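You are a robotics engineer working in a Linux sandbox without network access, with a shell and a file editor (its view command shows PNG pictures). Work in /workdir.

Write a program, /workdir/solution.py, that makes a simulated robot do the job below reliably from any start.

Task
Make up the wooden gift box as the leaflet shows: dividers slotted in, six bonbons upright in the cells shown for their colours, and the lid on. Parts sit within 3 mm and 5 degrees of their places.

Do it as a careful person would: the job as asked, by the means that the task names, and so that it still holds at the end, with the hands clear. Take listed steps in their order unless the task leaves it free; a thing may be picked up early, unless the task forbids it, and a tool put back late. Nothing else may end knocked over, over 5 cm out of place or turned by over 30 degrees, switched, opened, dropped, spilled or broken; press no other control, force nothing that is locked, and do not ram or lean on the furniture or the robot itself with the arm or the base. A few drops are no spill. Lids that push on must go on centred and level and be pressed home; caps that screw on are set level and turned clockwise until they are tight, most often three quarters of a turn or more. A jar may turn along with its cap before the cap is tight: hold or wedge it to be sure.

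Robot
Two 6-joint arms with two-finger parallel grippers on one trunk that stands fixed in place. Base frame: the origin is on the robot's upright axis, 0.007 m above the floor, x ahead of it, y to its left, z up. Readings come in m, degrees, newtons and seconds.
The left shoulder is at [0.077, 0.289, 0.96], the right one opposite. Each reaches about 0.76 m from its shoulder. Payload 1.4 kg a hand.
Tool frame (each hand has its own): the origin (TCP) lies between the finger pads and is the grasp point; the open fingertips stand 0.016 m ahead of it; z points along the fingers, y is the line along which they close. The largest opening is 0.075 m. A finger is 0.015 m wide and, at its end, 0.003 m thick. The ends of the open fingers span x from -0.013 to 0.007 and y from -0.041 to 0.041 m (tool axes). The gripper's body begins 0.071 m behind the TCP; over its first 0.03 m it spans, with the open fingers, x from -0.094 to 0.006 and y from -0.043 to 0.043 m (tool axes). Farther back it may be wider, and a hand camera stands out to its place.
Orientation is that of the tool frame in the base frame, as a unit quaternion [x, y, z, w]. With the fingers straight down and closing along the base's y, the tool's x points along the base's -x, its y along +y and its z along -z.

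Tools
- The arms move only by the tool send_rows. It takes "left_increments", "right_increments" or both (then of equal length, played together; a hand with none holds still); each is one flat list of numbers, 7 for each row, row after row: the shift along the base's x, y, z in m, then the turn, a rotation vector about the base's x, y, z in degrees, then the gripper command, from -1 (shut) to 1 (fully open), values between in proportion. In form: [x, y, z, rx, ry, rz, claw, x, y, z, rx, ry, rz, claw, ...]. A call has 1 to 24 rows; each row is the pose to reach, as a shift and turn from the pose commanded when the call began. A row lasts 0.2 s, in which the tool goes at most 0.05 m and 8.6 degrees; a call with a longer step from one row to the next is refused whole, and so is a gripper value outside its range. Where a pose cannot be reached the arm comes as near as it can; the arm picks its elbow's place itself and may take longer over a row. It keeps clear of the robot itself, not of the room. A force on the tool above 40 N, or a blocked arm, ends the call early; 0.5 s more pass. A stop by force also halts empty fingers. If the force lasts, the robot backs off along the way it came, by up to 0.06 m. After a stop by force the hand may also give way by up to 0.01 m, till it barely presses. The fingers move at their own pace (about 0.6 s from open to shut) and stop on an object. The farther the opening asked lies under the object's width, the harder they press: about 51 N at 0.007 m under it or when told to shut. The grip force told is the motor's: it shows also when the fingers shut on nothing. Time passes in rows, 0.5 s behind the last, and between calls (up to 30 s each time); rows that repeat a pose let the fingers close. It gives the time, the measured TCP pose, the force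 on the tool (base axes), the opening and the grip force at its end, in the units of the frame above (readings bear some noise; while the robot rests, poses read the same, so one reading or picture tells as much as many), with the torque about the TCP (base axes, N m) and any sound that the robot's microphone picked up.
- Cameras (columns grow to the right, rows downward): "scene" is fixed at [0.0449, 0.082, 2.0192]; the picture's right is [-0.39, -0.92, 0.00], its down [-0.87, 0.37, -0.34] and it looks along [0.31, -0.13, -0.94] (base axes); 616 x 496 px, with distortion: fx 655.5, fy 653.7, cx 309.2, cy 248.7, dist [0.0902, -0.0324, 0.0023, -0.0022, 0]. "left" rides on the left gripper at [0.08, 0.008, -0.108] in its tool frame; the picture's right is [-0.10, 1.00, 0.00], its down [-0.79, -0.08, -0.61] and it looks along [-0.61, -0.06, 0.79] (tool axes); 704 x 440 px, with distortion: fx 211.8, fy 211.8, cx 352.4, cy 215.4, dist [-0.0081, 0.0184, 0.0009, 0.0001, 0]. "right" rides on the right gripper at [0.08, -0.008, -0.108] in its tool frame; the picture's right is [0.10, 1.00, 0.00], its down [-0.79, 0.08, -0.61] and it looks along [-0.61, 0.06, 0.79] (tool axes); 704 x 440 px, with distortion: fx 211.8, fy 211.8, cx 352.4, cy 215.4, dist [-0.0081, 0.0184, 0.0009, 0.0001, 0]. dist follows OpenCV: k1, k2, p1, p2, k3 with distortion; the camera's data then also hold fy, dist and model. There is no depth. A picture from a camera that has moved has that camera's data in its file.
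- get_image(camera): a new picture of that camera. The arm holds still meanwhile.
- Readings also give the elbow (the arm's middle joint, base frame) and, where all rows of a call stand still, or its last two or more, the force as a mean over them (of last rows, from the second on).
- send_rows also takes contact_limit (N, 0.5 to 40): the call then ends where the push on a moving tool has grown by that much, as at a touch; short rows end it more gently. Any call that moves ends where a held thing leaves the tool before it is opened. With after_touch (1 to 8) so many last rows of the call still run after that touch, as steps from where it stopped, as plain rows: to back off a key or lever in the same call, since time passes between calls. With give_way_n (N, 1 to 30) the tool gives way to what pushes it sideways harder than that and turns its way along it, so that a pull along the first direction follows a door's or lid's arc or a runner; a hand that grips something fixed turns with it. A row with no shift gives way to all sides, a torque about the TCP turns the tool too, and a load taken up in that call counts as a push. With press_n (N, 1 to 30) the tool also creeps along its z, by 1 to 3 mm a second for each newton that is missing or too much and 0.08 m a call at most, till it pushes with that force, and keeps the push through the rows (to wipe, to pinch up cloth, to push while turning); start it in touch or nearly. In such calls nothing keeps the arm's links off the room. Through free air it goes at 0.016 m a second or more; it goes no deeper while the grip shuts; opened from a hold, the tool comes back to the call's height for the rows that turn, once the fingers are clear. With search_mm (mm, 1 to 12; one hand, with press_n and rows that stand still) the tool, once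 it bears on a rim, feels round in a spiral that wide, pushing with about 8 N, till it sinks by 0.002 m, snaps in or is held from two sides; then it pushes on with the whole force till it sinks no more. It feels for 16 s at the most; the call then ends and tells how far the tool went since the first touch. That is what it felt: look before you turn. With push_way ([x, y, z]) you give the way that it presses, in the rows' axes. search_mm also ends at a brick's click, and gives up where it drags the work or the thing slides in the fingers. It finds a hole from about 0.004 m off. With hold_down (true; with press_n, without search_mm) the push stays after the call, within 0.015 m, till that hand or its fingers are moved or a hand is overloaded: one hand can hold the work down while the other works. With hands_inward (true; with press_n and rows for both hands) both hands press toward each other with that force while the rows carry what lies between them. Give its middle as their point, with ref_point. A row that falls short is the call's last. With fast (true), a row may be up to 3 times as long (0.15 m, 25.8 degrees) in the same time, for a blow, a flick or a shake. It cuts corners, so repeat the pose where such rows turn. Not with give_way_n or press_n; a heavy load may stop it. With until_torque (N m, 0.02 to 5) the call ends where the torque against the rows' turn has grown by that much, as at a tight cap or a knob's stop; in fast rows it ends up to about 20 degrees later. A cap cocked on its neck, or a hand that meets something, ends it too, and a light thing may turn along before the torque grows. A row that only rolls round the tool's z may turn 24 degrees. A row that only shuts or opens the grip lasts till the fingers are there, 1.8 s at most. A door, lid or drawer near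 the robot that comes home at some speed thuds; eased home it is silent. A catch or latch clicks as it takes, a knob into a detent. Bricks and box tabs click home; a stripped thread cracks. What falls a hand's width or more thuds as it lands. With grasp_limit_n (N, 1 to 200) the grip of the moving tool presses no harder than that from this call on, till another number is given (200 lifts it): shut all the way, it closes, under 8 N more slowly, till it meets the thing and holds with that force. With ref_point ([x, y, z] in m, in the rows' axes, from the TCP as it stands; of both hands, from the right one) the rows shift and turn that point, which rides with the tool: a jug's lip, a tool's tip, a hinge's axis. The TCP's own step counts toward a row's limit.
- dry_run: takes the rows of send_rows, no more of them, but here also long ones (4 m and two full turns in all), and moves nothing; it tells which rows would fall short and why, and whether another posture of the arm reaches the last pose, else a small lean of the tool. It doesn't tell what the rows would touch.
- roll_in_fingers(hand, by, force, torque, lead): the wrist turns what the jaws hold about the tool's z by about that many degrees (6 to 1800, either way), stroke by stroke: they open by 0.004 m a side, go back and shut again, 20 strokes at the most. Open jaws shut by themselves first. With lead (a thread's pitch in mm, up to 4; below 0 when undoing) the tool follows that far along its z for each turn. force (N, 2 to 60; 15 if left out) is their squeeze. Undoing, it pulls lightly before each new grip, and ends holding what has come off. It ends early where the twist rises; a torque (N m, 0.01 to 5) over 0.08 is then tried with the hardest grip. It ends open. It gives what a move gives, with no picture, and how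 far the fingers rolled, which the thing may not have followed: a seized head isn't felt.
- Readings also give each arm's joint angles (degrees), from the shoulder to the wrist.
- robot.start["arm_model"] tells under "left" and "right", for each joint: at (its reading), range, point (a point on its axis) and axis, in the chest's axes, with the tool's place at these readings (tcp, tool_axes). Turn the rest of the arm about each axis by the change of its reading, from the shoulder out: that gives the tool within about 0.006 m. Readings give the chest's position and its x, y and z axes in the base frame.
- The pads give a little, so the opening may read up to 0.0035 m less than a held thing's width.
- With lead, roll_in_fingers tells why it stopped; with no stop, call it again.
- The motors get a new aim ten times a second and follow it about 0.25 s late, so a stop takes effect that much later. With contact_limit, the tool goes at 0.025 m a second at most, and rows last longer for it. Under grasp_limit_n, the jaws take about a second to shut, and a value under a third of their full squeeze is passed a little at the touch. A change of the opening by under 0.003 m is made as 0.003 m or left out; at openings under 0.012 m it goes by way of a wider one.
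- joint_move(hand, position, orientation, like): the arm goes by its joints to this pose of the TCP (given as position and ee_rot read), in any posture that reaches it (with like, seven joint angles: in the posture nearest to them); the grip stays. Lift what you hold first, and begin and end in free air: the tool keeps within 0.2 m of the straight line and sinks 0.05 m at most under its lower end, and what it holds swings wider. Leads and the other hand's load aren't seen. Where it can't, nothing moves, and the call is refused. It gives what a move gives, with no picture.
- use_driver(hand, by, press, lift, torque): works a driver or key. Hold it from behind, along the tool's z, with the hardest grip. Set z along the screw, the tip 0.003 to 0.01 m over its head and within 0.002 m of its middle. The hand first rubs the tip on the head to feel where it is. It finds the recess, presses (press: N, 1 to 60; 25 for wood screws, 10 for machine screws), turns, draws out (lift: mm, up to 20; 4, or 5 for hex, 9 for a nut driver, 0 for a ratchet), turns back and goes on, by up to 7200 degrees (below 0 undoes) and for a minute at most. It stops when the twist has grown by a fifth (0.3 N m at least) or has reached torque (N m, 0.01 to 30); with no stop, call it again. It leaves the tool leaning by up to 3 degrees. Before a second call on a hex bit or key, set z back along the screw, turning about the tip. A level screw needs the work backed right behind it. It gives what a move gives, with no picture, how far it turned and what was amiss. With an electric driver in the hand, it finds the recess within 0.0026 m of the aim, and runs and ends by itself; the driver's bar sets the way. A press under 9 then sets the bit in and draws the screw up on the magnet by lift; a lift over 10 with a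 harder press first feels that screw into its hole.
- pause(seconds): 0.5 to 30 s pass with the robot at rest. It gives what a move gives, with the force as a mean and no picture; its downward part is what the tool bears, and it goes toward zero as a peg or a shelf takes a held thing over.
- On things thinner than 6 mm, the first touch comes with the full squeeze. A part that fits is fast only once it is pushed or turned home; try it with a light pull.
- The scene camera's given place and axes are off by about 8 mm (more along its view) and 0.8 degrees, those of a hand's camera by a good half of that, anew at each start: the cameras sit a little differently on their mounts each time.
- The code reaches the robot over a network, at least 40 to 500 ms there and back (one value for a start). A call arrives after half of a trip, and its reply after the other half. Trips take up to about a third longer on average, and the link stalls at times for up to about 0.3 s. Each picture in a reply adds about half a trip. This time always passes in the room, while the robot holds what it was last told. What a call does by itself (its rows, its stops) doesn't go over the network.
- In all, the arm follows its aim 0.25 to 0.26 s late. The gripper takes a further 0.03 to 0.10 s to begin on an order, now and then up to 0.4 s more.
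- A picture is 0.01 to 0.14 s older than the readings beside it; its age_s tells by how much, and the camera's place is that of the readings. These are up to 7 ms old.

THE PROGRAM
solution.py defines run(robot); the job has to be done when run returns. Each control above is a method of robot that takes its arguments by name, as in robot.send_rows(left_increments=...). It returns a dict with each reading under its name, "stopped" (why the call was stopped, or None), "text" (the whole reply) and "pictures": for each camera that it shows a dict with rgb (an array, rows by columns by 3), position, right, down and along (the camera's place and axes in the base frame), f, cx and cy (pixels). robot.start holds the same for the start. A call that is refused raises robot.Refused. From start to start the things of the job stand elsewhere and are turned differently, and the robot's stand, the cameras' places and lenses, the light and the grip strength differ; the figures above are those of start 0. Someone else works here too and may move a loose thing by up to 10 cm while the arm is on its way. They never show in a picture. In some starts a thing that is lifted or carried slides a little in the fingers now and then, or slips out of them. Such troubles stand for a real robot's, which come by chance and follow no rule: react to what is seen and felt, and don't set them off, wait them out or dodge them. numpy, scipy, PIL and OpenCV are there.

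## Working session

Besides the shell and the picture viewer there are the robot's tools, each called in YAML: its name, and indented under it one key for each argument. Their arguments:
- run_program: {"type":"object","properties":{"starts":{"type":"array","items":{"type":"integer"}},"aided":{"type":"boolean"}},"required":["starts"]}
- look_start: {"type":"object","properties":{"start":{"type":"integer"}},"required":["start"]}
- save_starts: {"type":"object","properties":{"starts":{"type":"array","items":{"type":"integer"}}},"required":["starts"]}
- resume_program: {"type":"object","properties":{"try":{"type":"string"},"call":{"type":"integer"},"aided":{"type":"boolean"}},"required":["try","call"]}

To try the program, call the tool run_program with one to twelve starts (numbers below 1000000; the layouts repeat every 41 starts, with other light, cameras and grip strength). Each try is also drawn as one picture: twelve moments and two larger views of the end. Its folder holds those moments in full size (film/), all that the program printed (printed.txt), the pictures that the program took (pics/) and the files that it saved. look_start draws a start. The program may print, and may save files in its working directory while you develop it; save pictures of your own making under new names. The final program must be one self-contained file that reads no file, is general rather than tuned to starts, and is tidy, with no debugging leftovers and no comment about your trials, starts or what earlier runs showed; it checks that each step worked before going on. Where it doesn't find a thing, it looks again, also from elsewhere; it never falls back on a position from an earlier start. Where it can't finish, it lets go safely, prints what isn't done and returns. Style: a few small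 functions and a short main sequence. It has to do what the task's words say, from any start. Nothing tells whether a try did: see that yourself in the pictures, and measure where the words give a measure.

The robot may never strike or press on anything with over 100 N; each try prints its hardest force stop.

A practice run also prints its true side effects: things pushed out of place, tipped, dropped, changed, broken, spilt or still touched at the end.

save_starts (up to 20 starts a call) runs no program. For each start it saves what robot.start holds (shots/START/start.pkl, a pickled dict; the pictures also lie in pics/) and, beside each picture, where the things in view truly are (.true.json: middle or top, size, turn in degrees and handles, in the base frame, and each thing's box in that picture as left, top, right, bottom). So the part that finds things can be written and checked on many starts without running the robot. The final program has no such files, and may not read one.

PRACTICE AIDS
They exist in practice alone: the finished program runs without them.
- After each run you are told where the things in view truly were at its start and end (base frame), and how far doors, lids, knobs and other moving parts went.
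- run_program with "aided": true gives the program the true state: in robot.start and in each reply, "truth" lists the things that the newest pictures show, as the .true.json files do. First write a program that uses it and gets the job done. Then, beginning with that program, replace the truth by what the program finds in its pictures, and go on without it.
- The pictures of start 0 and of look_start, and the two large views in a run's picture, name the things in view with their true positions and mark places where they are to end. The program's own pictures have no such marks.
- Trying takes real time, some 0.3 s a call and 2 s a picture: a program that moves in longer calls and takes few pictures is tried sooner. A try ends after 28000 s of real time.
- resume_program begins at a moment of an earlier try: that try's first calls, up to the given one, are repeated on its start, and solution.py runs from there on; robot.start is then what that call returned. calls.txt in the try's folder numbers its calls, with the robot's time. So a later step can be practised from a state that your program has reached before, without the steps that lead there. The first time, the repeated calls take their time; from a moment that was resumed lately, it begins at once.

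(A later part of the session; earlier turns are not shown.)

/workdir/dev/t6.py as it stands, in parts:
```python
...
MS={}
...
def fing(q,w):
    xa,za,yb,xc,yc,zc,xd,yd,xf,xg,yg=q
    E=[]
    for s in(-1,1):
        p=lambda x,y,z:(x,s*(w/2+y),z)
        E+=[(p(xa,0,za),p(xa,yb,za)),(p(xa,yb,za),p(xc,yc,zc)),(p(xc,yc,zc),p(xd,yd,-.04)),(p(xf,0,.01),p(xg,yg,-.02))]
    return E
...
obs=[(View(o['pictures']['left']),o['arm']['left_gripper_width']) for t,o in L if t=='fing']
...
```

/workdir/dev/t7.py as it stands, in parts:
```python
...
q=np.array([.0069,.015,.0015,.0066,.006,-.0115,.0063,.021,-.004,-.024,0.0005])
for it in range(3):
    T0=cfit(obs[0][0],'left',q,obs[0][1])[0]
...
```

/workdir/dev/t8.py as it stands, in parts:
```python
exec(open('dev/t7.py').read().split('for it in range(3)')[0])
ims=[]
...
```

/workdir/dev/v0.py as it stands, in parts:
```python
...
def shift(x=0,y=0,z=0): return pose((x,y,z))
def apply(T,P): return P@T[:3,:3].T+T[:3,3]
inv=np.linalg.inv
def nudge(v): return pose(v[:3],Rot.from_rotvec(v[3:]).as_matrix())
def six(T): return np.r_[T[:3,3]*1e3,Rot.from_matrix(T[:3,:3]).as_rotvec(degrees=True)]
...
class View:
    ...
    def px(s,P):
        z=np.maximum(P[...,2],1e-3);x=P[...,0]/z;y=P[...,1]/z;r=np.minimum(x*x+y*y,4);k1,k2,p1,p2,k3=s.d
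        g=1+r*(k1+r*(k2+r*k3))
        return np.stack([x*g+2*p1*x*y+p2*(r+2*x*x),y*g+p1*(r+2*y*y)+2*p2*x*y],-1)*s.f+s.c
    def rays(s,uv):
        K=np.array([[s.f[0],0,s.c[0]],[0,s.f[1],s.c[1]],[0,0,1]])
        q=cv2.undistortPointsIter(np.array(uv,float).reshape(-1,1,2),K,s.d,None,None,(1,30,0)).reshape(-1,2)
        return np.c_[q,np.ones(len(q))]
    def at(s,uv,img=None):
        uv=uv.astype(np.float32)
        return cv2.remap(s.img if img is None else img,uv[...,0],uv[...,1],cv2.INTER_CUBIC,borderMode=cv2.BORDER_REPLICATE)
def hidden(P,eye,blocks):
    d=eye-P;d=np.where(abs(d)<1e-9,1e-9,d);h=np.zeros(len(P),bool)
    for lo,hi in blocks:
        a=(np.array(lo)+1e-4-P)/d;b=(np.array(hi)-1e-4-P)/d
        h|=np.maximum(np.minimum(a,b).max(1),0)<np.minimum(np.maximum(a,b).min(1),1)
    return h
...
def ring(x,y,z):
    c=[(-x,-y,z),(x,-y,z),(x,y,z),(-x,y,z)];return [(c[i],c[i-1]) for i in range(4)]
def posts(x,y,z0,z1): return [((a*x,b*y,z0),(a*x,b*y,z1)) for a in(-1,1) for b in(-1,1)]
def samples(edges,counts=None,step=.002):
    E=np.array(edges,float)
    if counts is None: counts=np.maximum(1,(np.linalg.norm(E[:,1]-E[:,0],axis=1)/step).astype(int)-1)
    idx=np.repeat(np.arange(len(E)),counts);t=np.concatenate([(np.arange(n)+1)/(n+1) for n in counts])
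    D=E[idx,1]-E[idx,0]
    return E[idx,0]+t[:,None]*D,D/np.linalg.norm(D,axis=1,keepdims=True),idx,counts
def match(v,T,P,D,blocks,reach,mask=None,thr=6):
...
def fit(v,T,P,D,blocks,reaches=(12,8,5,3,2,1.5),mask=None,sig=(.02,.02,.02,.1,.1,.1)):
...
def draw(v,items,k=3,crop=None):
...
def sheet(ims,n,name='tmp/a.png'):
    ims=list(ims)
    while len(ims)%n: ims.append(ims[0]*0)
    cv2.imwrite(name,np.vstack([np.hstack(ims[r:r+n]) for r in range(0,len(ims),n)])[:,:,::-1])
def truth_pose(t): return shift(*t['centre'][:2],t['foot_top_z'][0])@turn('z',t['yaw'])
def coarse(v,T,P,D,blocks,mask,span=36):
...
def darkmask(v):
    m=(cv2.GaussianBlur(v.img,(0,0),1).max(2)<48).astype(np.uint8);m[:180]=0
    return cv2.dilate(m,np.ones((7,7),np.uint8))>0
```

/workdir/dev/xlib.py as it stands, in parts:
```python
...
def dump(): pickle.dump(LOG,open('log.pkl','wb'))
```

View /workdir/tmp/a.png

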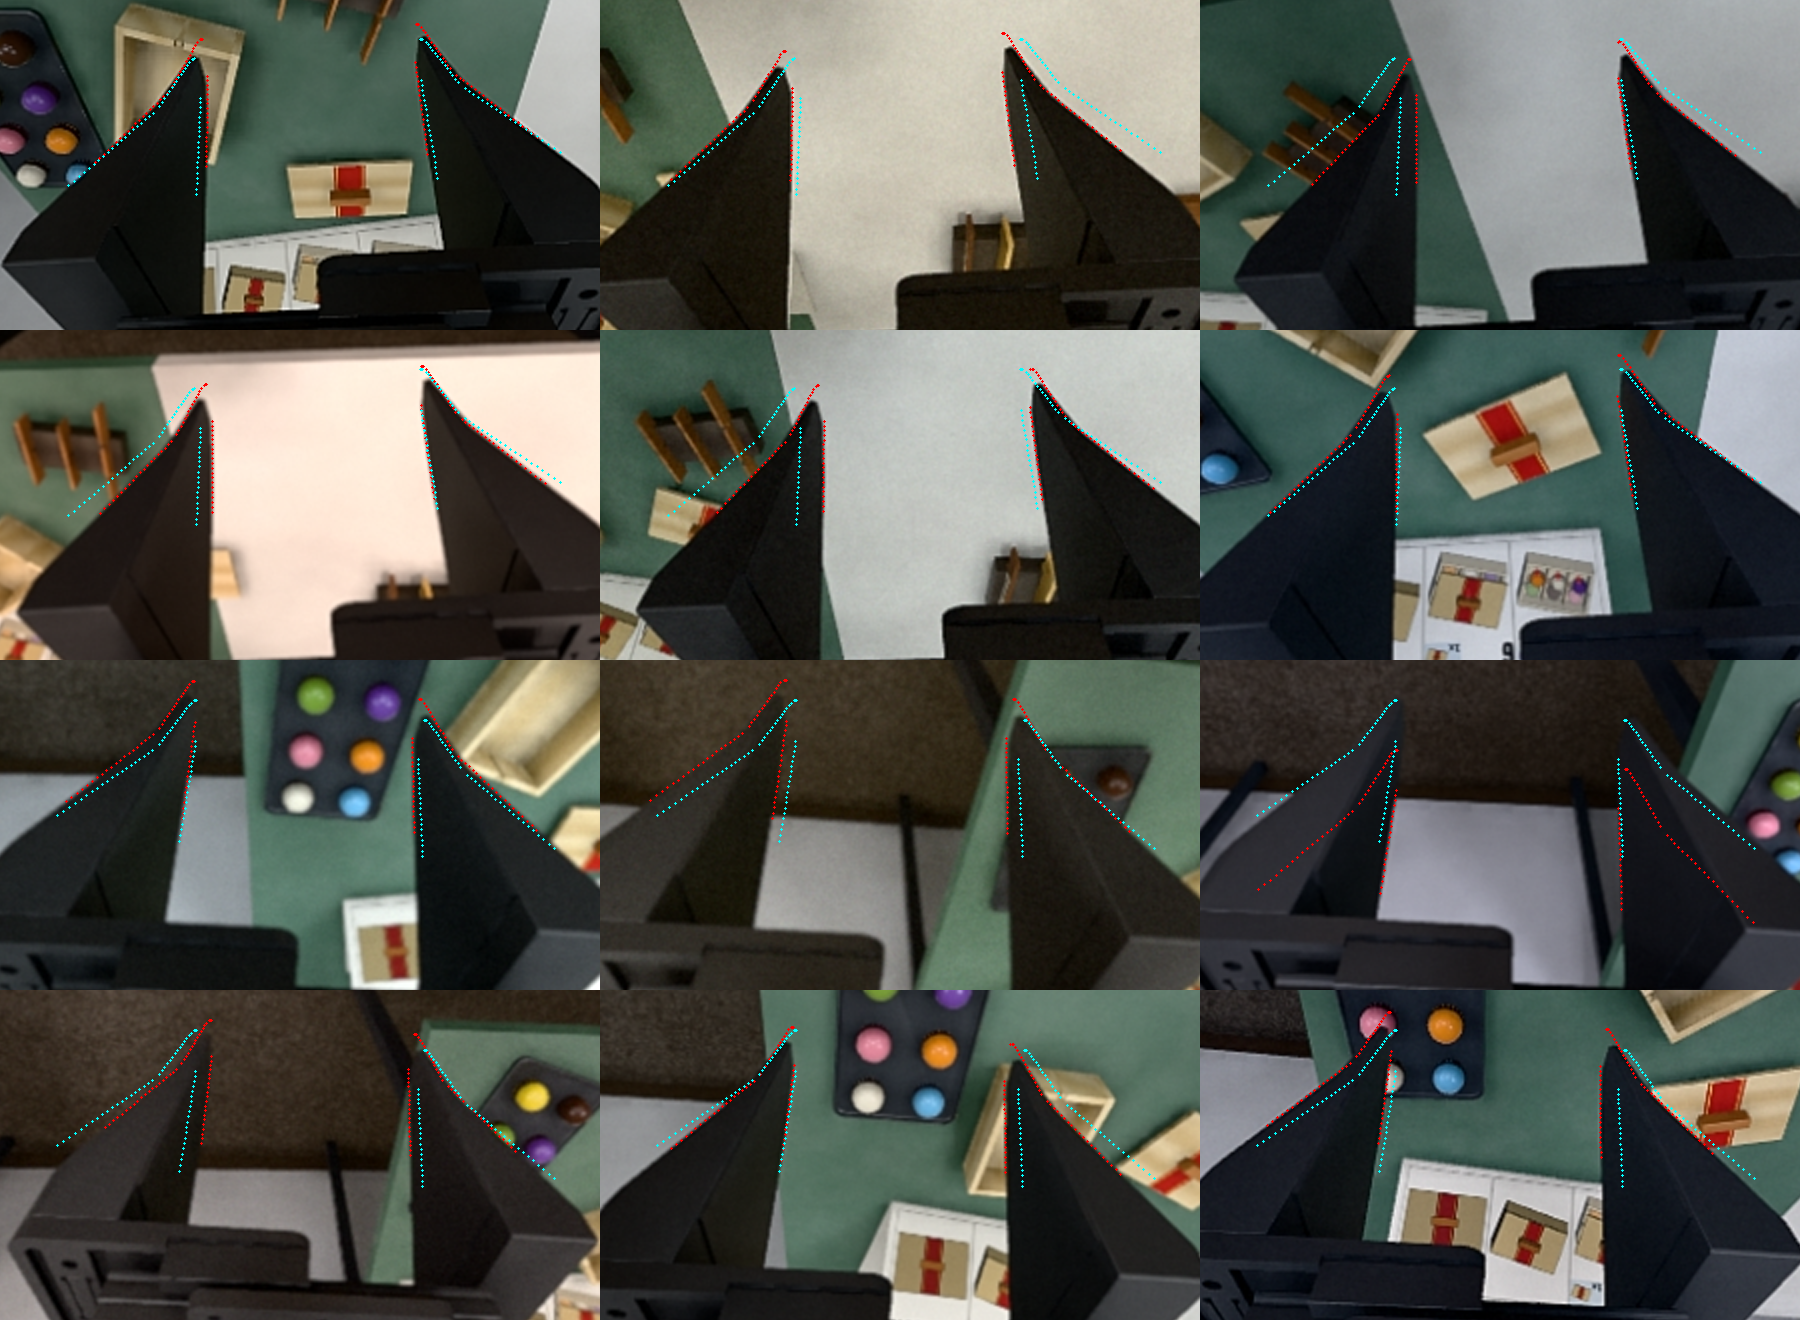

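```bash
cd /workdir && cat > dev/t9.py <<'E'
src=open('dev/t7.py').read()
exec(src.split('for it in range(3)')[0])
v=obs[0][0];T=inv(MS['left'])
def tri(pts):
    f=lambda x:np.concatenate([v.px(apply(T,np.array([x[0],s*(w/2+x[1])+x[3],x[2]])))-u for s,w,u in pts])
    r=least_squares(f,np.zeros(4));print(r.x*1e3,r.fun);return r.x
W=.0751
b=tri([(-1,W,(291,197)),(1,W,(412,186.8)),(-1,0,(348.2,192.3)),(1,0,(353,192))])
c=tri([(-1,W,(273,222.5)),(1,W,(432,211.5)),(-1,0,(340,218.5)),(1,0,(362,217))])
T=T@shift(0,b[3],0)
q=np.array([b[0],b[2],b[1],c[0],c[1],c[2],c[0],.021,-.008,-.028,0])
for reach in (8,5,3,2):
    M=[]
    for v,w in obs:
        P,D,idx,_=samples(fing(q,w),cnt);ok,u,n,g,vis=match(v,T,P,D,[],reach,thr=40);M.append((ok&((idx%4!=3)|(w>.03)),u,n))
    def f(x):
        return np.concatenate([((v.px(apply(T,samples(fing(x,w),cnt)[0][ok]))-u[ok])*n[ok]).sum(1) for (v,w),(ok,u,n) in zip(obs,M)]+[(x-q)*100])
    r=least_squares(f,q,loss='cauchy',f_scale=reach/4,x_scale=.001);q=r.x;print(q*1e3,np.median(abs(r.fun)))
exec(('for it in range(3)'+src.split('for it in range(3)')[1]).replace('fr>.75','fr>.93').replace('thr=12','thr=20'))
E
time python3 dev/t9.py
```

```text
left [  79.24    7.   -107.37  -28.47  -31.35   91.76] [0.17 0.18 0.18 0.08 0.08 0.07]
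right [  78.72   -9.18 -106.18  -30.56  -27.73   81.1 ] [0.36 0.2  0.41 0.08 0.08 0.09]
later [  79.14    7.03 -107.33  -28.41  -31.36   91.73] [0.25 0.2  0.24 0.06 0.06 0.05]
[ 8.25  1.55  9.42 -1.1 ] [ 0.07  0.08  0.06  0.11 -0.06 -0.04 -0.07 -0.15]
[  8.05   6.03 -16.69  -0.77] [ 0.18  0.94  0.07 -0.29 -0.12 -0.22 -0.13 -0.41]
[  7.77  10.37   2.27   7.41   7.04 -15.49   7.07  16.68  -7.31 -30.1    0.32] 0.19811539699851088
[  7.6   10.66   2.34   7.3    7.2  -15.82   7.01  17.43  -7.33 -30.32   0.38] 0.16737474052749837
[  7.3   11.15   2.48   6.99   7.35 -15.36   6.69  17.79  -7.31 -30.32   0.39] 0.13130265963854085
[  7.13  11.42   2.56   6.83   7.43 -15.17   6.5   17.98  -7.25 -30.31   0.38] 0.13514718616361268
70 [  5.96  15.66   2.72   6.14   7.44 -11.38   6.16  19.34 -10.48 -36.46   1.02] 0.08374979771106794
71 [  5.94  16.37   2.73   6.13   7.45 -10.69   6.18  19.6  -11.65 -37.69   1.34] 0.08116892283792057
72 [  6.05  16.77   2.73   6.24   7.45 -10.33   6.3   19.75 -11.92 -38.01   1.41] 0.07709665690036563
left 51 [-0.1   1.04  1.84  0.01 -0.01  0.04] [3.44 3.18 3.11 0.3  0.27 0.2 ] [ 9.29 10.08  8.77  0.9   0.65  0.4 ]
right 21 [-0.42  0.82 -0.17 -0.11  0.09 -0.15] [4.36 1.64 5.56 0.31 0.29 0.29] [12.52  3.92 11.17  0.75  0.59  0.76]
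-0.670920295720482 [  79.27    7.16 -102.61  -28.95  -31.21   91.5 ]
real	0m15.630s
user	0m17.334s
sys	0m0.974s
```

```bash
cd /workdir && cat > dev/t10.py <<'E'
exec(open('dev/t6.py').read().split('def fing')[0])
obs=[(View(o['pictures']['left']),o['arm']['left_gripper_width']) for t,o in L if t=='fing']
def fing(q,w):
    xa,za,yb,xc,yc,zc,xd,yd,xf,xg,yg,ya=q
    E=[]
    for s in(-1,1):
        p=lambda x,y,z:(x,s*(w/2+y),z)
        ch=[p(xg,yg,-.02),p(xf,0,za),p(xa,ya,za),p(xa,yb,za),p(xc,yc,zc),p(xd,yd,-.035)]
        E+=[(a,b)[::s] for a,b in zip(ch,ch[1:])]
    return E
cnt=np.array([16,6,8,14,16]*2);N=12
q=np.array([.0082,.0094,.00155,.008,.006,-.0167,.008,.015,-.002,-.022,0,0])
T=inv(MS['left'])@shift(0,-.001,0)
def show(T,q,k): 
    v,w=obs[k];return draw(v,[(v.px(apply(T,samples(fing(q,w),cnt)[0])),(255,0,0))],4)[720:1120,900:1900]
ims=[show(T,q,0)]
for reach in (3,2,2):
    M=[]
    for v,w in obs:
        P,D,idx,_=samples(fing(q,w),cnt);ok,u,n,g,vis=match(v,T,P,D,[],reach,thr=40);M.append((ok&((idx%5>1)|(w>.03)),u,n))
    def f(x):
        return np.concatenate([((v.px(apply(T@nudge(np.r_[0,x[N],0,x[N+1:]]),samples(fing(x[:N],w),cnt)[0][ok]))-u[ok])*n[ok]).sum(1) for (v,w),(ok,u,n) in zip(obs,M)]+[(x-np.r_[q,0,0,0,0])*100])
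    r=least_squares(f,np.r_[q,0,0,0,0],loss='cauchy',f_scale=reach/4,x_scale=.001);q=r.x[:N];T=T@nudge(np.r_[0,r.x[N],0,r.x[N+1:]]);print(r.x*1e3,np.median(abs(r.fun)))
sheet(ims+[show(T,q,0),show(T,q,2),show(T,q,5)],2)
pickle.dump((q,T),open('tmp/fq.pkl','wb'))
E
time python3 dev/t10.py
```

```text
left [  79.24    7.   -107.37  -28.47  -31.35   91.76] [0.17 0.18 0.18 0.08 0.08 0.07]
right [  78.72   -9.18 -106.18  -30.56  -27.73   81.1 ] [0.36 0.2  0.41 0.08 0.08 0.09]
later [  79.14    7.03 -107.33  -28.41  -31.36   91.73] [0.25 0.2  0.24 0.06 0.06 0.05]
[  6.7   12.13   2.63   7.11   7.26 -15.26   6.85  15.64  -5.24 -31.71   0.52   0.03  -0.11   4.83   0.51   5.36] 0.11803423539367741
[  6.67  12.14   2.68   6.9    7.39 -15.18   6.77  15.67  -5.87 -33.05   0.84   0.04  -0.01  -0.01   0.12   0.18] 0.07791479742452295
[  6.69  12.1    2.68   6.9    7.4  -15.21   6.75  15.69  -6.01 -33.05   0.87   0.02   0.     0.01  -0.01   0.06] 0.0768965736832062
real	0m0.963s
user	0m1.284s
sys	0m0.200s
```

View /workdir/tmp/a.png

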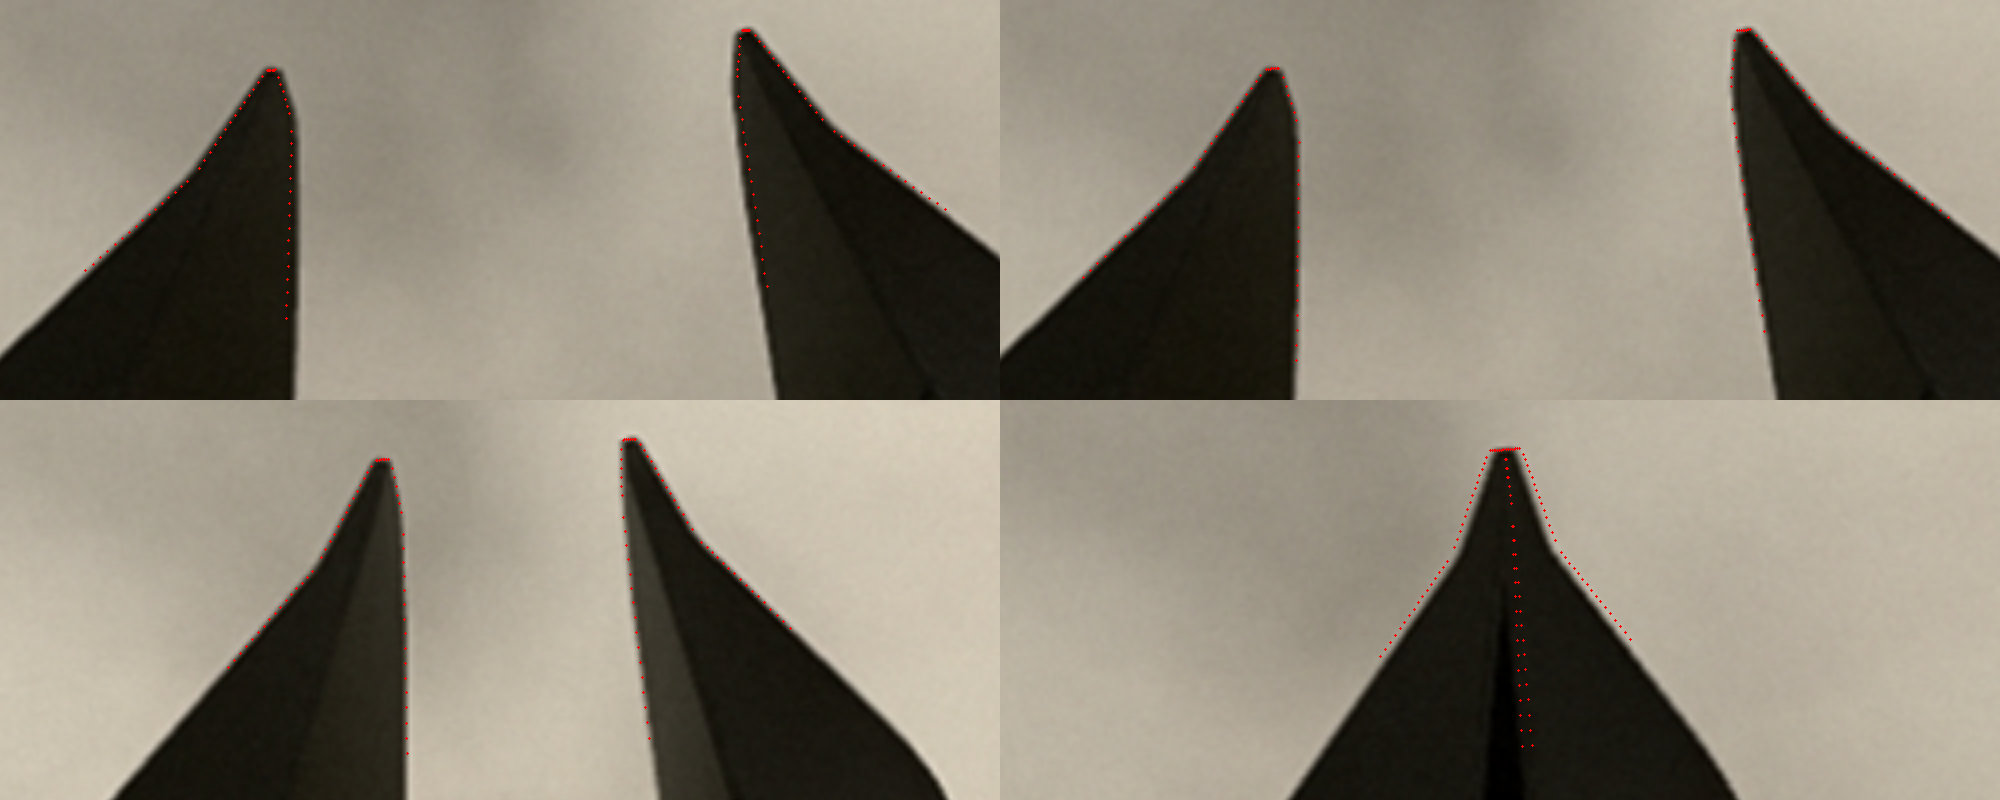

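```bash
cd /workdir && cat >> dev/v0.py <<'E'
def block(lo,hi):
    lo,hi=np.array(lo,float),np.array(hi,float);c=(lo+hi)/2*[1,1,0];h=(hi-lo)/2
    return list(np.array(ring(h[0],h[1],lo[2])+ring(h[0],h[1],hi[2])+posts(h[0],h[1],lo[2],hi[2]))+c)
def bundle(model,q,obs,its=3,reach=2.5):
    q=np.array(q,float);N=len(q);cnt=samples(model(q)[0],step=.001)[3]
    for it in range(its):
        E,B=model(q);P,D,idx,_=samples(E,cnt)
        M=[match(v,T,P,D,B,reach,m) for v,T,m in obs]
        def f(x):
            Pq=samples(model(x[:N])[0],cnt)[0]
            return np.concatenate([((v.px(apply(T@nudge(x[N+6*k:N+6+6*k]),Pq[ok]))-u[ok])*n[ok]).sum(1) for k,((v,T,m),(ok,u,n,g,vis)) in enumerate(zip(obs,M))]+[(x[:N]-q)*30])
        r=least_squares(f,np.r_[q,np.zeros(6*len(obs))],loss='cauchy',f_scale=.8 if it==0 else .3,x_scale='jac',max_nfev=12)
        q=r.x[:N]
        for k,o in enumerate(obs): o[1]=o[1]@nudge(r.x[N+6*k:N+6+6*k])
        print(q*1e3,np.median(abs(r.fun)))
    return q
def gather(runs,tag,name,model,q):
    E,B=model(np.array(q));P,D,_,_=samples(E);obs=[]
    for run in runs:
      for i,(t,o) in enumerate(pickle.load(open(f'runs/{run}/log.pkl','rb'))):
        if t!=tag:continue
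        v=View(o['pictures']['left']);W=truth_pose([t for t in o['truth'] if t['name']==name][0]);m=darkmask(v)
        T,fr,med=fit(v,coarse(v,inv(v.T)@W,P,D,B,m),P,D,B,(8,5,3,2,1.5),m)
        Wm=v.T@T;print(i,'%.2f %.2f'%(fr,med),(Wm[:3,3]-W[:3,3])*1e3,six(Wm@inv(W))[3:])
        if fr>.5: obs.append([v,T,m])
    return obs
E
cat > dev/t11.py <<'E'
from v0 import *
def lid(q):
    Y,z0,hx,hy,hz,r=q;Z=.01
    B=[((-.072,-Y,z0),(.072,Y,Z)),((-hx,-hy,Z),(hx,hy,hz))]
    return block(*B[0])+block(*B[1])+[((s*r,-Y,Z),(s*r,Y,Z)) for s in(-1,1)],B
q=[.0505,.005,.025,.006,.028,.018]
obs=gather(['005_start5','007_start30'],'lid','gift box lid',lid,q);q=bundle(lid,q,obs)
def show(o,model,q):
    v,T,m=o;E,B=model(q);P=samples(E)[0];return draw(v,[(v.px(apply(T,P[~hidden(P,inv(T)[:3,3],B)])),(0,0,255))],3,(600,450))
ims=[show(obs[0],lid,q),show(obs[-2],lid,q)]
def rack(q):
    X,Y,H,d,t,s,z0,n,nw,nz=q;Z=.03;l=.0675
    B=[((-X,-Y,0),(X,Y,H)),((-t,-s,z0),(t,s,Z)),((d-t,-s,z0),(d+t,s,Z))]
    E=sum((block(*b) for b in B),[])
    B+=[((-d-t,-l,z0),(-d+t,l,Z))]
    E+=block(*B[-1])+[((-d+a*t,b*n+c*nw,nz),(-d+a*t,b*n+c*nw,Z-.002)) for a in(-1,1) for b in(-1,1) for c in(-1,1)]+[((-d+a*t,b*n-nw,nz),(-d+a*t,b*n+nw,nz)) for a in(-1,1) for b in(-1,1)]
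    return E,B
q=[.055,.025,.018,.04,.0015,.043,.012,.0222,.0018,.021]
obs=gather(['005_start5','007_start30'],'rack','slat rack',rack,q);q=bundle(rack,q,obs)
ims+=[show(obs[0],rack,q)]
O=pickle.load(open('tmp/boxobs.pkl','rb'))
for v,T in [O[0],O[2],O[13]]:
    s=np.sign(inv(T)[0,3]);G=np.mgrid[-112:113,-150:150]*1e-4/1
    G=np.mgrid[-225:225,-300:300]*1e-3/30
    P=np.stack([s*(.068+G[0]),G[1],0*G[0]+.0394],-1);a=np.clip(v.at(v.px(apply(T,P))),0,255).astype(np.uint8)
    for y in range(15,450,30):
        for x in range(0,600,30): cv2.circle(a,(x,y),2 if (x,y)!=(300,225) else 4,(255,0,0),-1)
    ims.append(a)
sheet(ims,3)
E
time python3 dev/t11.py
```

```text
8 0.92 0.12 [-4.86 -2.76  8.63] [-1.85  0.12 -0.73]
9 0.91 0.11 [-4.93 -2.6   8.23] [-1.79  0.23 -0.67]
112 0.78 0.21 [ 0.83 -4.32 -2.57] [ 0.19 -0.68 -2.79]
113 0.89 0.16 [-1.88 -3.99 -1.07] [ 0.97 -0.33 -2.77]
114 0.92 0.15 [ 2.44  1.38 -2.93] [ 0.75 -0.36 -2.61]
115 0.88 0.10 [ 4.82 -2.73 -1.16] [ 1.19 -0.39 -2.54]
116 0.81 0.10 [ 5.79 -1.25  0.76] [ 1.83 -0.88 -1.55]
117 0.85 0.13 [ 5.97 -1.95  0.61] [ 2.15 -1.31 -1.13]
118 0.85 0.11 [3.93 3.2  1.93] [ 1.49  0.45 -2.  ]
119 0.81 0.20 [-4.5  -6.66 -0.55] [ 1.07 -1.23 -2.08]
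[50.39  4.89 23.66  6.43 26.05 17.9 ] 0.14434488608628318
[50.45  4.91 23.61  6.57 25.57 17.9 ] 0.12246595193079411
[50.46  4.91 23.61  6.57 25.54 17.9 ] 0.11817018201625233
5 0.96 0.13 [-4.51 -2.44  5.33] [-2.06  0.06 -0.41]
6 0.95 0.12 [-1.68 -0.54  4.39] [-1.22  0.63 -0.56]
7 0.95 0.12 [-0.52 -5.31  6.41] [-1.41 -0.81 -0.27]
120 0.93 0.12 [ 1.7  -3.49 -5.01] [ 0.37 -0.36 -2.73]
121 0.95 0.09 [ 1.41 -5.09 -4.29] [ 0.46 -0.49 -2.49]
122 0.94 0.12 [ 0.44 -5.89 -3.48] [ 0.13 -1.1  -2.06]
123 0.80 0.21 [-3.35 -7.03 -2.89] [ 0.38 -0.99 -2.15]
124 0.91 0.12 [ 0.86 -4.44 -4.73] [ 0.03 -0.1  -2.73]
125 0.95 0.11 [ 1.85  1.61 -5.76] [ 1.06 -0.11 -2.47]
[54.92 24.92 17.64 40.04  1.51 42.89 12.15 22.18  1.79 20.87] 0.11913132233531057
[54.94 24.92 17.67 40.05  1.52 42.89 12.17 22.2   1.82 20.9 ] 0.1074789530555727
[54.94 24.92 17.67 40.05  1.52 42.89 12.17 22.2   1.82 20.89] 0.1072410028145729
real	0m13.821s
user	0m21.839s
sys	0m0.479s
```

View /workdir/tmp/a.png

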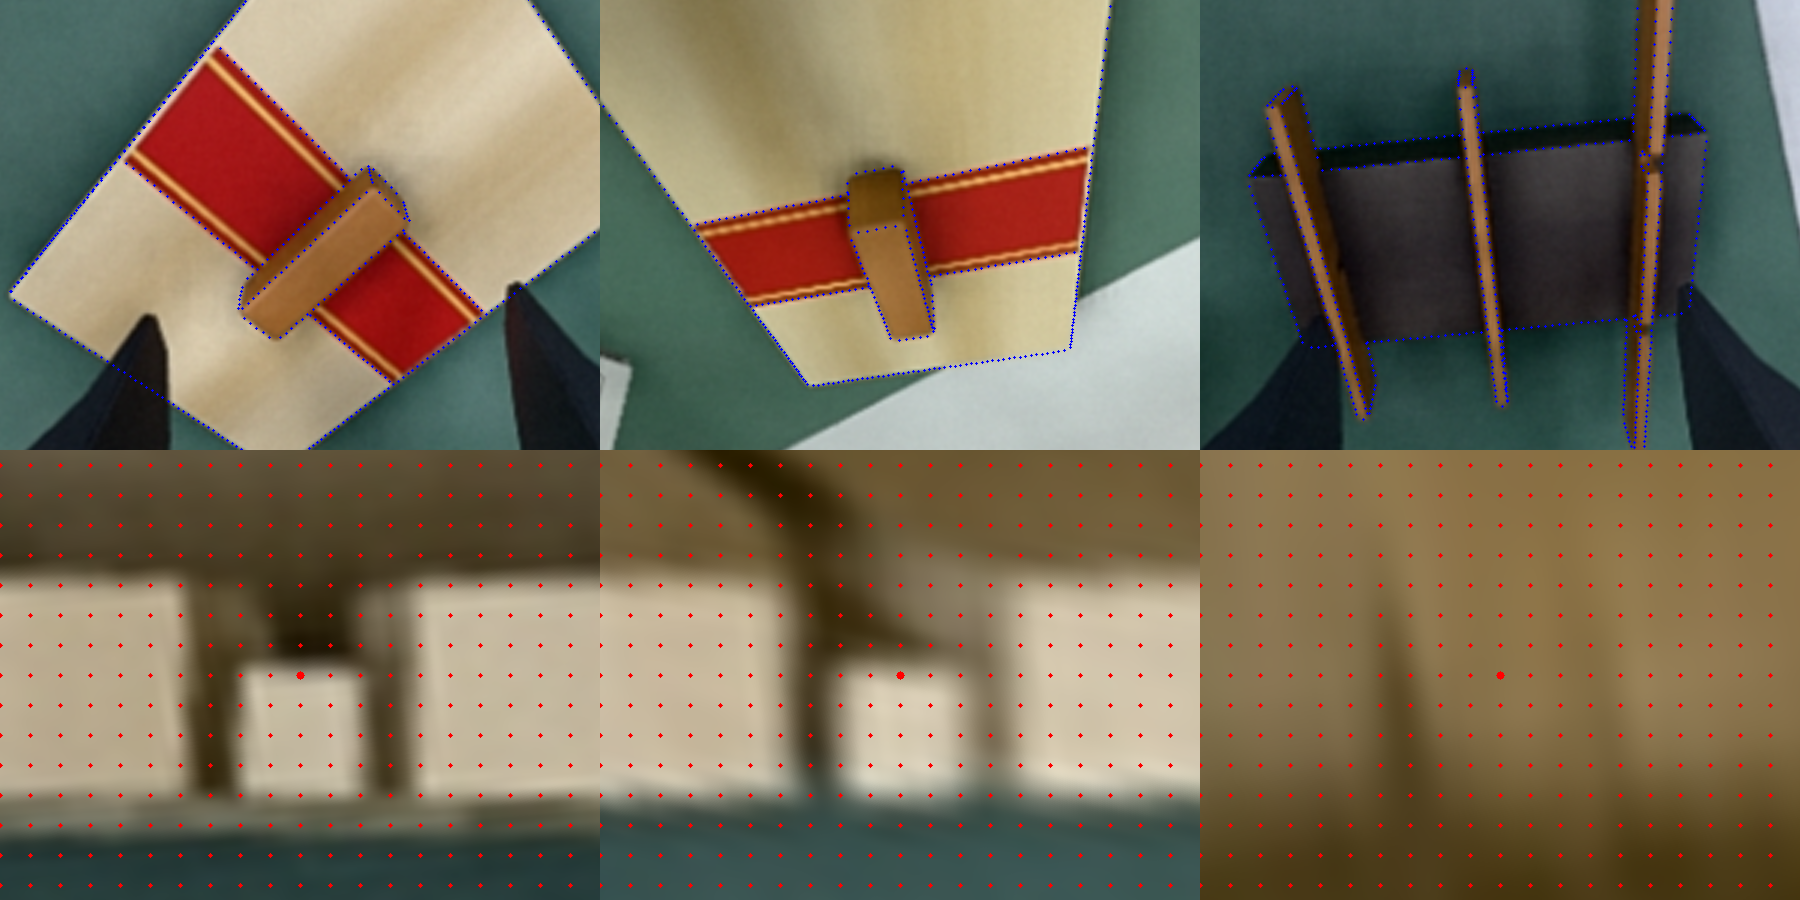

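```bash
cd /workdir && cat > dev/t12.py <<'E'
from v0 import *
import os
from collections import defaultdict
st=defaultdict(list)
def feat(c): l=np.log(np.asarray(c,float)+12);return np.stack([l[...,:2].mean(-1),l[...,0]-l[...,1],l[...,1]-l[...,2]],-1)
for i in sorted(map(int,os.listdir('shots'))):
    d=pickle.load(open(f'shots/{i}/start.pkl','rb'))
    for c in('left','right'):
        rgb=d['pictures'][c]['rgb'];F=feat(cv2.GaussianBlur(rgb,(0,0),1))
        g=(F[...,1]<-.15)&(F[...,2]<.55)&(F[...,2]>-.15)&(rgb[...,1]>45)
        if g.sum()<3000: continue
        ref=np.median(F[g],0);st['_green'].append(ref)
        for t in json.load(open(f'shots/{i}/pics/000_{c}.true.json'))['things']:
            l,tp,r,b=t['box']
            if l<0 or tp<0 or r>704 or (b>180 and r>170 and l<550 and not(l>305 and r<400 and b<295)):continue
            n=t['name'];w,h=r-l,b-tp
            P=F[tp+h//4:b-h//4,l+w//4:r-w//4].reshape(-1,3)
            if n.endswith('bonbon') or n in('wooden gift box','bonbon dish'): st[n].append(np.median(P,0)-ref)
            if n=='gift box lid':
                P=F[tp:b,l:r].reshape(-1,3)-ref;st['red'].append(np.median(P[P[:,1]>1.3],0));st['lid'].append(np.median(P[(P[:,1]>.3)&(P[:,1]<.6)&(P[:,2]>0)],0))
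            if n=='long divider':
                P=F[tp:b,l:r].reshape(-1,3)-ref;st['div'].append(np.median(P[(P[:,1]>.6)&(P[:,2]>.3)],0))
        wt=F[:180][(F[:180,:,0]-ref[0]>.6)&(abs(F[:180,:,2]-ref[2]+.12)<.15)]
        if len(wt)>8000: st['white table'].append(np.median(wt,0)-ref)
for n,a in sorted(st.items()):
    a=np.array(a);print('%-16s'%n,len(a),np.nanmedian(a,0),np.nanstd(a,0),np.nanmin(a,0),np.nanmax(a,0))
# shelf corners from scene pictures
def ray(i,uv):
    v=View(pickle.load(open(f'shots/{i}/start.pkl','rb'))['pictures']['scene']);return v.T[:3,3],v.T[:3,:3]@v.rays([uv])[0]
for i,uv in [(3,(262,431)),(3,(511,236)),(3,(560,262)),(1,(412,352)),(4,(470,133)),(7,(568,129))]:
    o,d=ray(i,uv);print(i,[((o+d*(z-o[2])/d[2])[:2]*1e3).round() for z in(.893,)])
o,d=ray(1,(412,402));print([((o+d*(z-o[2])/d[2])*1e3).round() for z in(.85,.83,.81)])
E
time python3 dev/t12.py 2>&1 | grep -v -i warn
```

```text
Traceback (most recent call last):
  File "/workdir/dev/t12.py", line 14, in <module>
    l,tp,r,b=t['box']
             ~^^^^^^^
KeyError: 'box'
real	0m0.512s
user	0m0.587s
sys	0m0.085s
```

```bash
cd /workdir && cat > dev/t13.py <<'E'
from v0 import *
ims=[]
# overlay candidate profiles on bonbons, camera pose from the 58 mm grid of rim circles
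def outline(eye,q):
    r,zc,k,zr,rr=q
    e=(eye-[0,0,zc])/[1,1,k];d=np.linalg.norm(e);e/=d
    u=np.cross([0,0,1],e);u/=np.linalg.norm(u);w=np.cross(e,u)
    a=np.linspace(0,np.pi,24)[:,None];s=np.sqrt(1-(r/d)**2)
    P=(r*r/d*e+r*s*(np.cos(a)*u+np.sin(a)*w))*[1,1,k]+[0,0,zc];D=-np.sin(a)*u+np.cos(a)*w
    h=np.cross(u,[0,0,1]);a=a[1:-1]
    return np.vstack([P,rr*(np.cos(a)*u+np.sin(a)*h)+[0,0,zr]]),np.vstack([D,-np.sin(a)*u+np.cos(a)*h])
q=np.array([.014,.011,1,.0095,.014]);obs=[]
G=np.array([(x,y,.004) for x in(-.029,.029) for y in(-.087,-.029,.029,.087)])
def pts(T,q):
    eye=inv(T)[:3,3];o=[outline(eye-g,q) for g in G]
    return np.vstack([a[0]+g for a,g in zip(o,G)]),np.vstack([a[1] for a in o])
for run in('005_start5','006_start20','007_start30'):
  for t,o in pickle.load(open(f'runs/{run}/log.pkl','rb')):
    if t!='bon':continue
    v=View(o['pictures']['right']);W=truth_pose([t for t in o['truth'] if t['name']=='bonbon dish'][0]);m=np.zeros((440,704),bool)
    T=inv(v.T)@W;P,D=pts(T,q);T=coarse(v,T,P,D,[],m)
    for k in range(2): P,D=pts(T,q);T,fr,med=fit(v,T,P,D,[],(5,3,2))
    print(fr,med,(v.T@T-W)[:3,3]*1e3,six(v.T@T@inv(W))[3:]);obs.append([v,T])
for it in range(3):
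    M=[match(v,T,*pts(T,q),[],3) for v,T in obs]
    def f(x):
        TT=[T@nudge(x[5+6*k:11+6*k]) for k,(v,T) in enumerate(obs)]
        return np.concatenate([((v.px(apply(T,pts(T,x[:5])[0][ok]))-u[ok])*n[ok]).sum(1) for (v,_),T,(ok,u,n,g,vis) in zip(obs,TT,M)]+[[(x[1]+x[0]*x[2]-.0247)*1e3]])
    r=least_squares(f,np.r_[q,np.zeros(6*len(obs))],loss='soft_l1',f_scale=.4,x_scale='jac',max_nfev=12);q=r.x[:5]
    for k,o in enumerate(obs): o[1]=o[1]@nudge(r.x[5+6*k:11+6*k])
    print(q*1e3,np.median(abs(r.fun)))
sheet([draw(v,[(v.px(apply(T,pts(T,q)[0])),(0,255,255))],3,(600,600)) for v,T in (obs[0],obs[3],obs[6])],3)
E
time python3 dev/t13.py 2>&1 | grep -v -i warn
```

```text
0.532608695652174 0.5515925303579277 [-4.16 -6.67 -1.86] [-1.45  4.24 -3.07]
0.44534412955465585 0.9155897450266823 [-0.31 -3.3   4.43] [-0.24  0.97  1.72]
0.44565217391304346 0.7740695957160155 [-1.9  -5.42  3.94] [-0.84 -0.83  0.95]
0.4397590361445783 0.7041035048249382 [ 6.49 12.36 -1.6 ] [ 2.34  4.07 -3.63]
0.4891304347826087 0.6457571735377754 [ 5.57 11.26 -2.62] [ 2.94  3.09 -3.7 ]
0.41304347826086957 1.0892047353515886 [ 3.55 11.04 -0.82] [ 1.97  3.1  -4.86]
[ 14.31  13.38 766.33   8.03  14.41] 0.18206522862379795
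[ 14.22  14.44 721.2    8.43  14.43] 0.15765667349302498
[ 14.14  14.76 703.1    8.48  14.43] 0.1517162734510138
Traceback (most recent call last):
  File "/workdir/dev/t13.py", line 32, in <module>
    sheet([draw(v,[(v.px(apply(T,pts(T,q)[0])),(0,255,255))],3,(600,600)) for v,T in (obs[0],obs[3],obs[6])],3)
                                                                                                    ~~~^^^
IndexError: list index out of range
real	0m5.812s
user	0m7.678s
sys	0m0.105s
```

View /workdir/tmp/a.png

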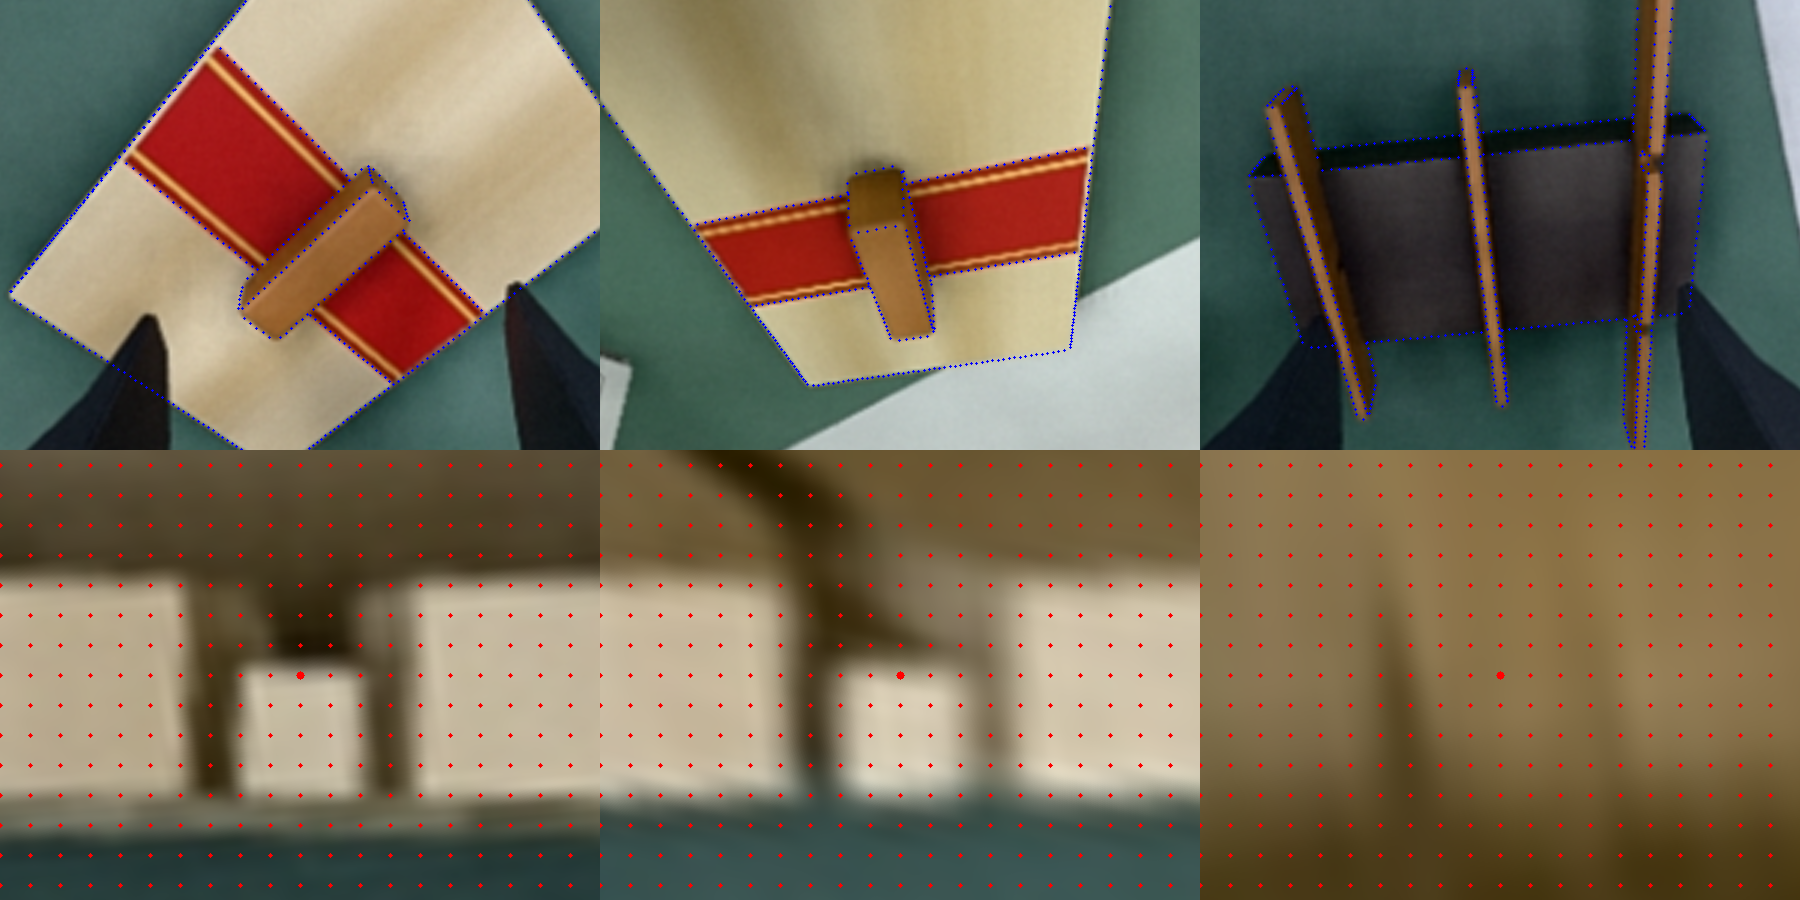

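```bash
cd /workdir && sed -i "s/            l,tp,r,b=t\['box'\]/            l,tp,r,b=t.get('box',[-1]*4)/" dev/t12.py && python3 dev/t12.py 2>&1 | grep -v -i warn; sed -i 's/obs\[6\]/obs[5]/' dev/t13.py; python3 dev/t13.py | tail -1
```

```text
  return _methods._mean(a, axis=axis, dtype=dtype,
  ret = um.true_divide(
_green           104 [ 4.53 -0.27  0.16] [0.18 0.05 0.05] [ 4.05 -0.37  0.04] [ 5.02 -0.16  0.33]
blue bonbon      23 [ 0.23 -0.22 -0.35] [0.19 0.04 0.02] [-0.33 -0.37 -0.39] [ 0.42 -0.16 -0.32]
bonbon dish      3 [-0.73  0.24 -0.17] [0.27 0.07 0.04] [-0.83  0.15 -0.23] [-0.21  0.33 -0.14]
brown bonbon     56 [-0.71  0.73  0.2 ] [0.14 0.08 0.07] [-0.99  0.55  0.06] [-0.46  0.94  0.37]
div              27 [-0.27  0.66  0.78] [0.16 0.03 0.21] [-0.55  0.6   0.31] [0.1  0.75 1.  ]
green bonbon     42 [0.17 0.04 0.83] [0.15 0.02 0.12] [-0.14 -0.01  0.61] [0.42 0.09 1.02]
lid              14 [0.62 0.38 0.13] [0.12 0.03 0.02] [0.33 0.33 0.07] [0.8  0.42 0.17]
orange bonbon    39 [0.44 0.73 1.03] [0.14 0.04 0.08] [0.16 0.66 0.9 ] [0.68 0.79 1.25]
pink bonbon      33 [ 0.33  0.79 -0.28] [0.21 0.09 0.03] [-0.12  0.65 -0.34] [ 0.68  0.93 -0.24]
purple bonbon    44 [-0.35  0.79 -1.01] [0.22 0.13 0.13] [-0.73  0.55 -1.22] [ 0.01  0.99 -0.79]
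red              14 [-0.13  1.5   0.25] [0.06 0.11 0.11] [-0.21  1.37  0.11] [0.01 1.8  0.53]
white bonbon     32 [ 0.55  0.29 -0.07] [0.17 0.03 0.01] [ 0.28  0.24 -0.1 ] [ 0.94  0.35 -0.04]
white table      46 [ 0.85  0.28 -0.14] [0.08 0.03 0.02] [ 0.64  0.22 -0.17] [ 1.03  0.34 -0.1 ]
wooden gift box  6 [0.35 0.39 0.19] [0.13 0.04 0.03] [0.27 0.33 0.13] [0.64 0.45 0.22]
yellow bonbon    50 [0.69 0.37 1.29] [0.12 0.03 0.14] [0.4  0.3  0.85] [0.91 0.44 1.44]
3 [array([133., 446.])]
3 [array([  42., -398.])]
3 [array([ -97., -389.])]
1 [array([144., 461.])]
4 [array([ 178., -386.])]
7 [array([ 124., -404.])]
[array([135., 493., 850.]), array([144., 452., 830.]), array([154., 410., 810.])]
[ 14.14  14.76 703.1    8.48  14.43] 0.1517162734510138
```

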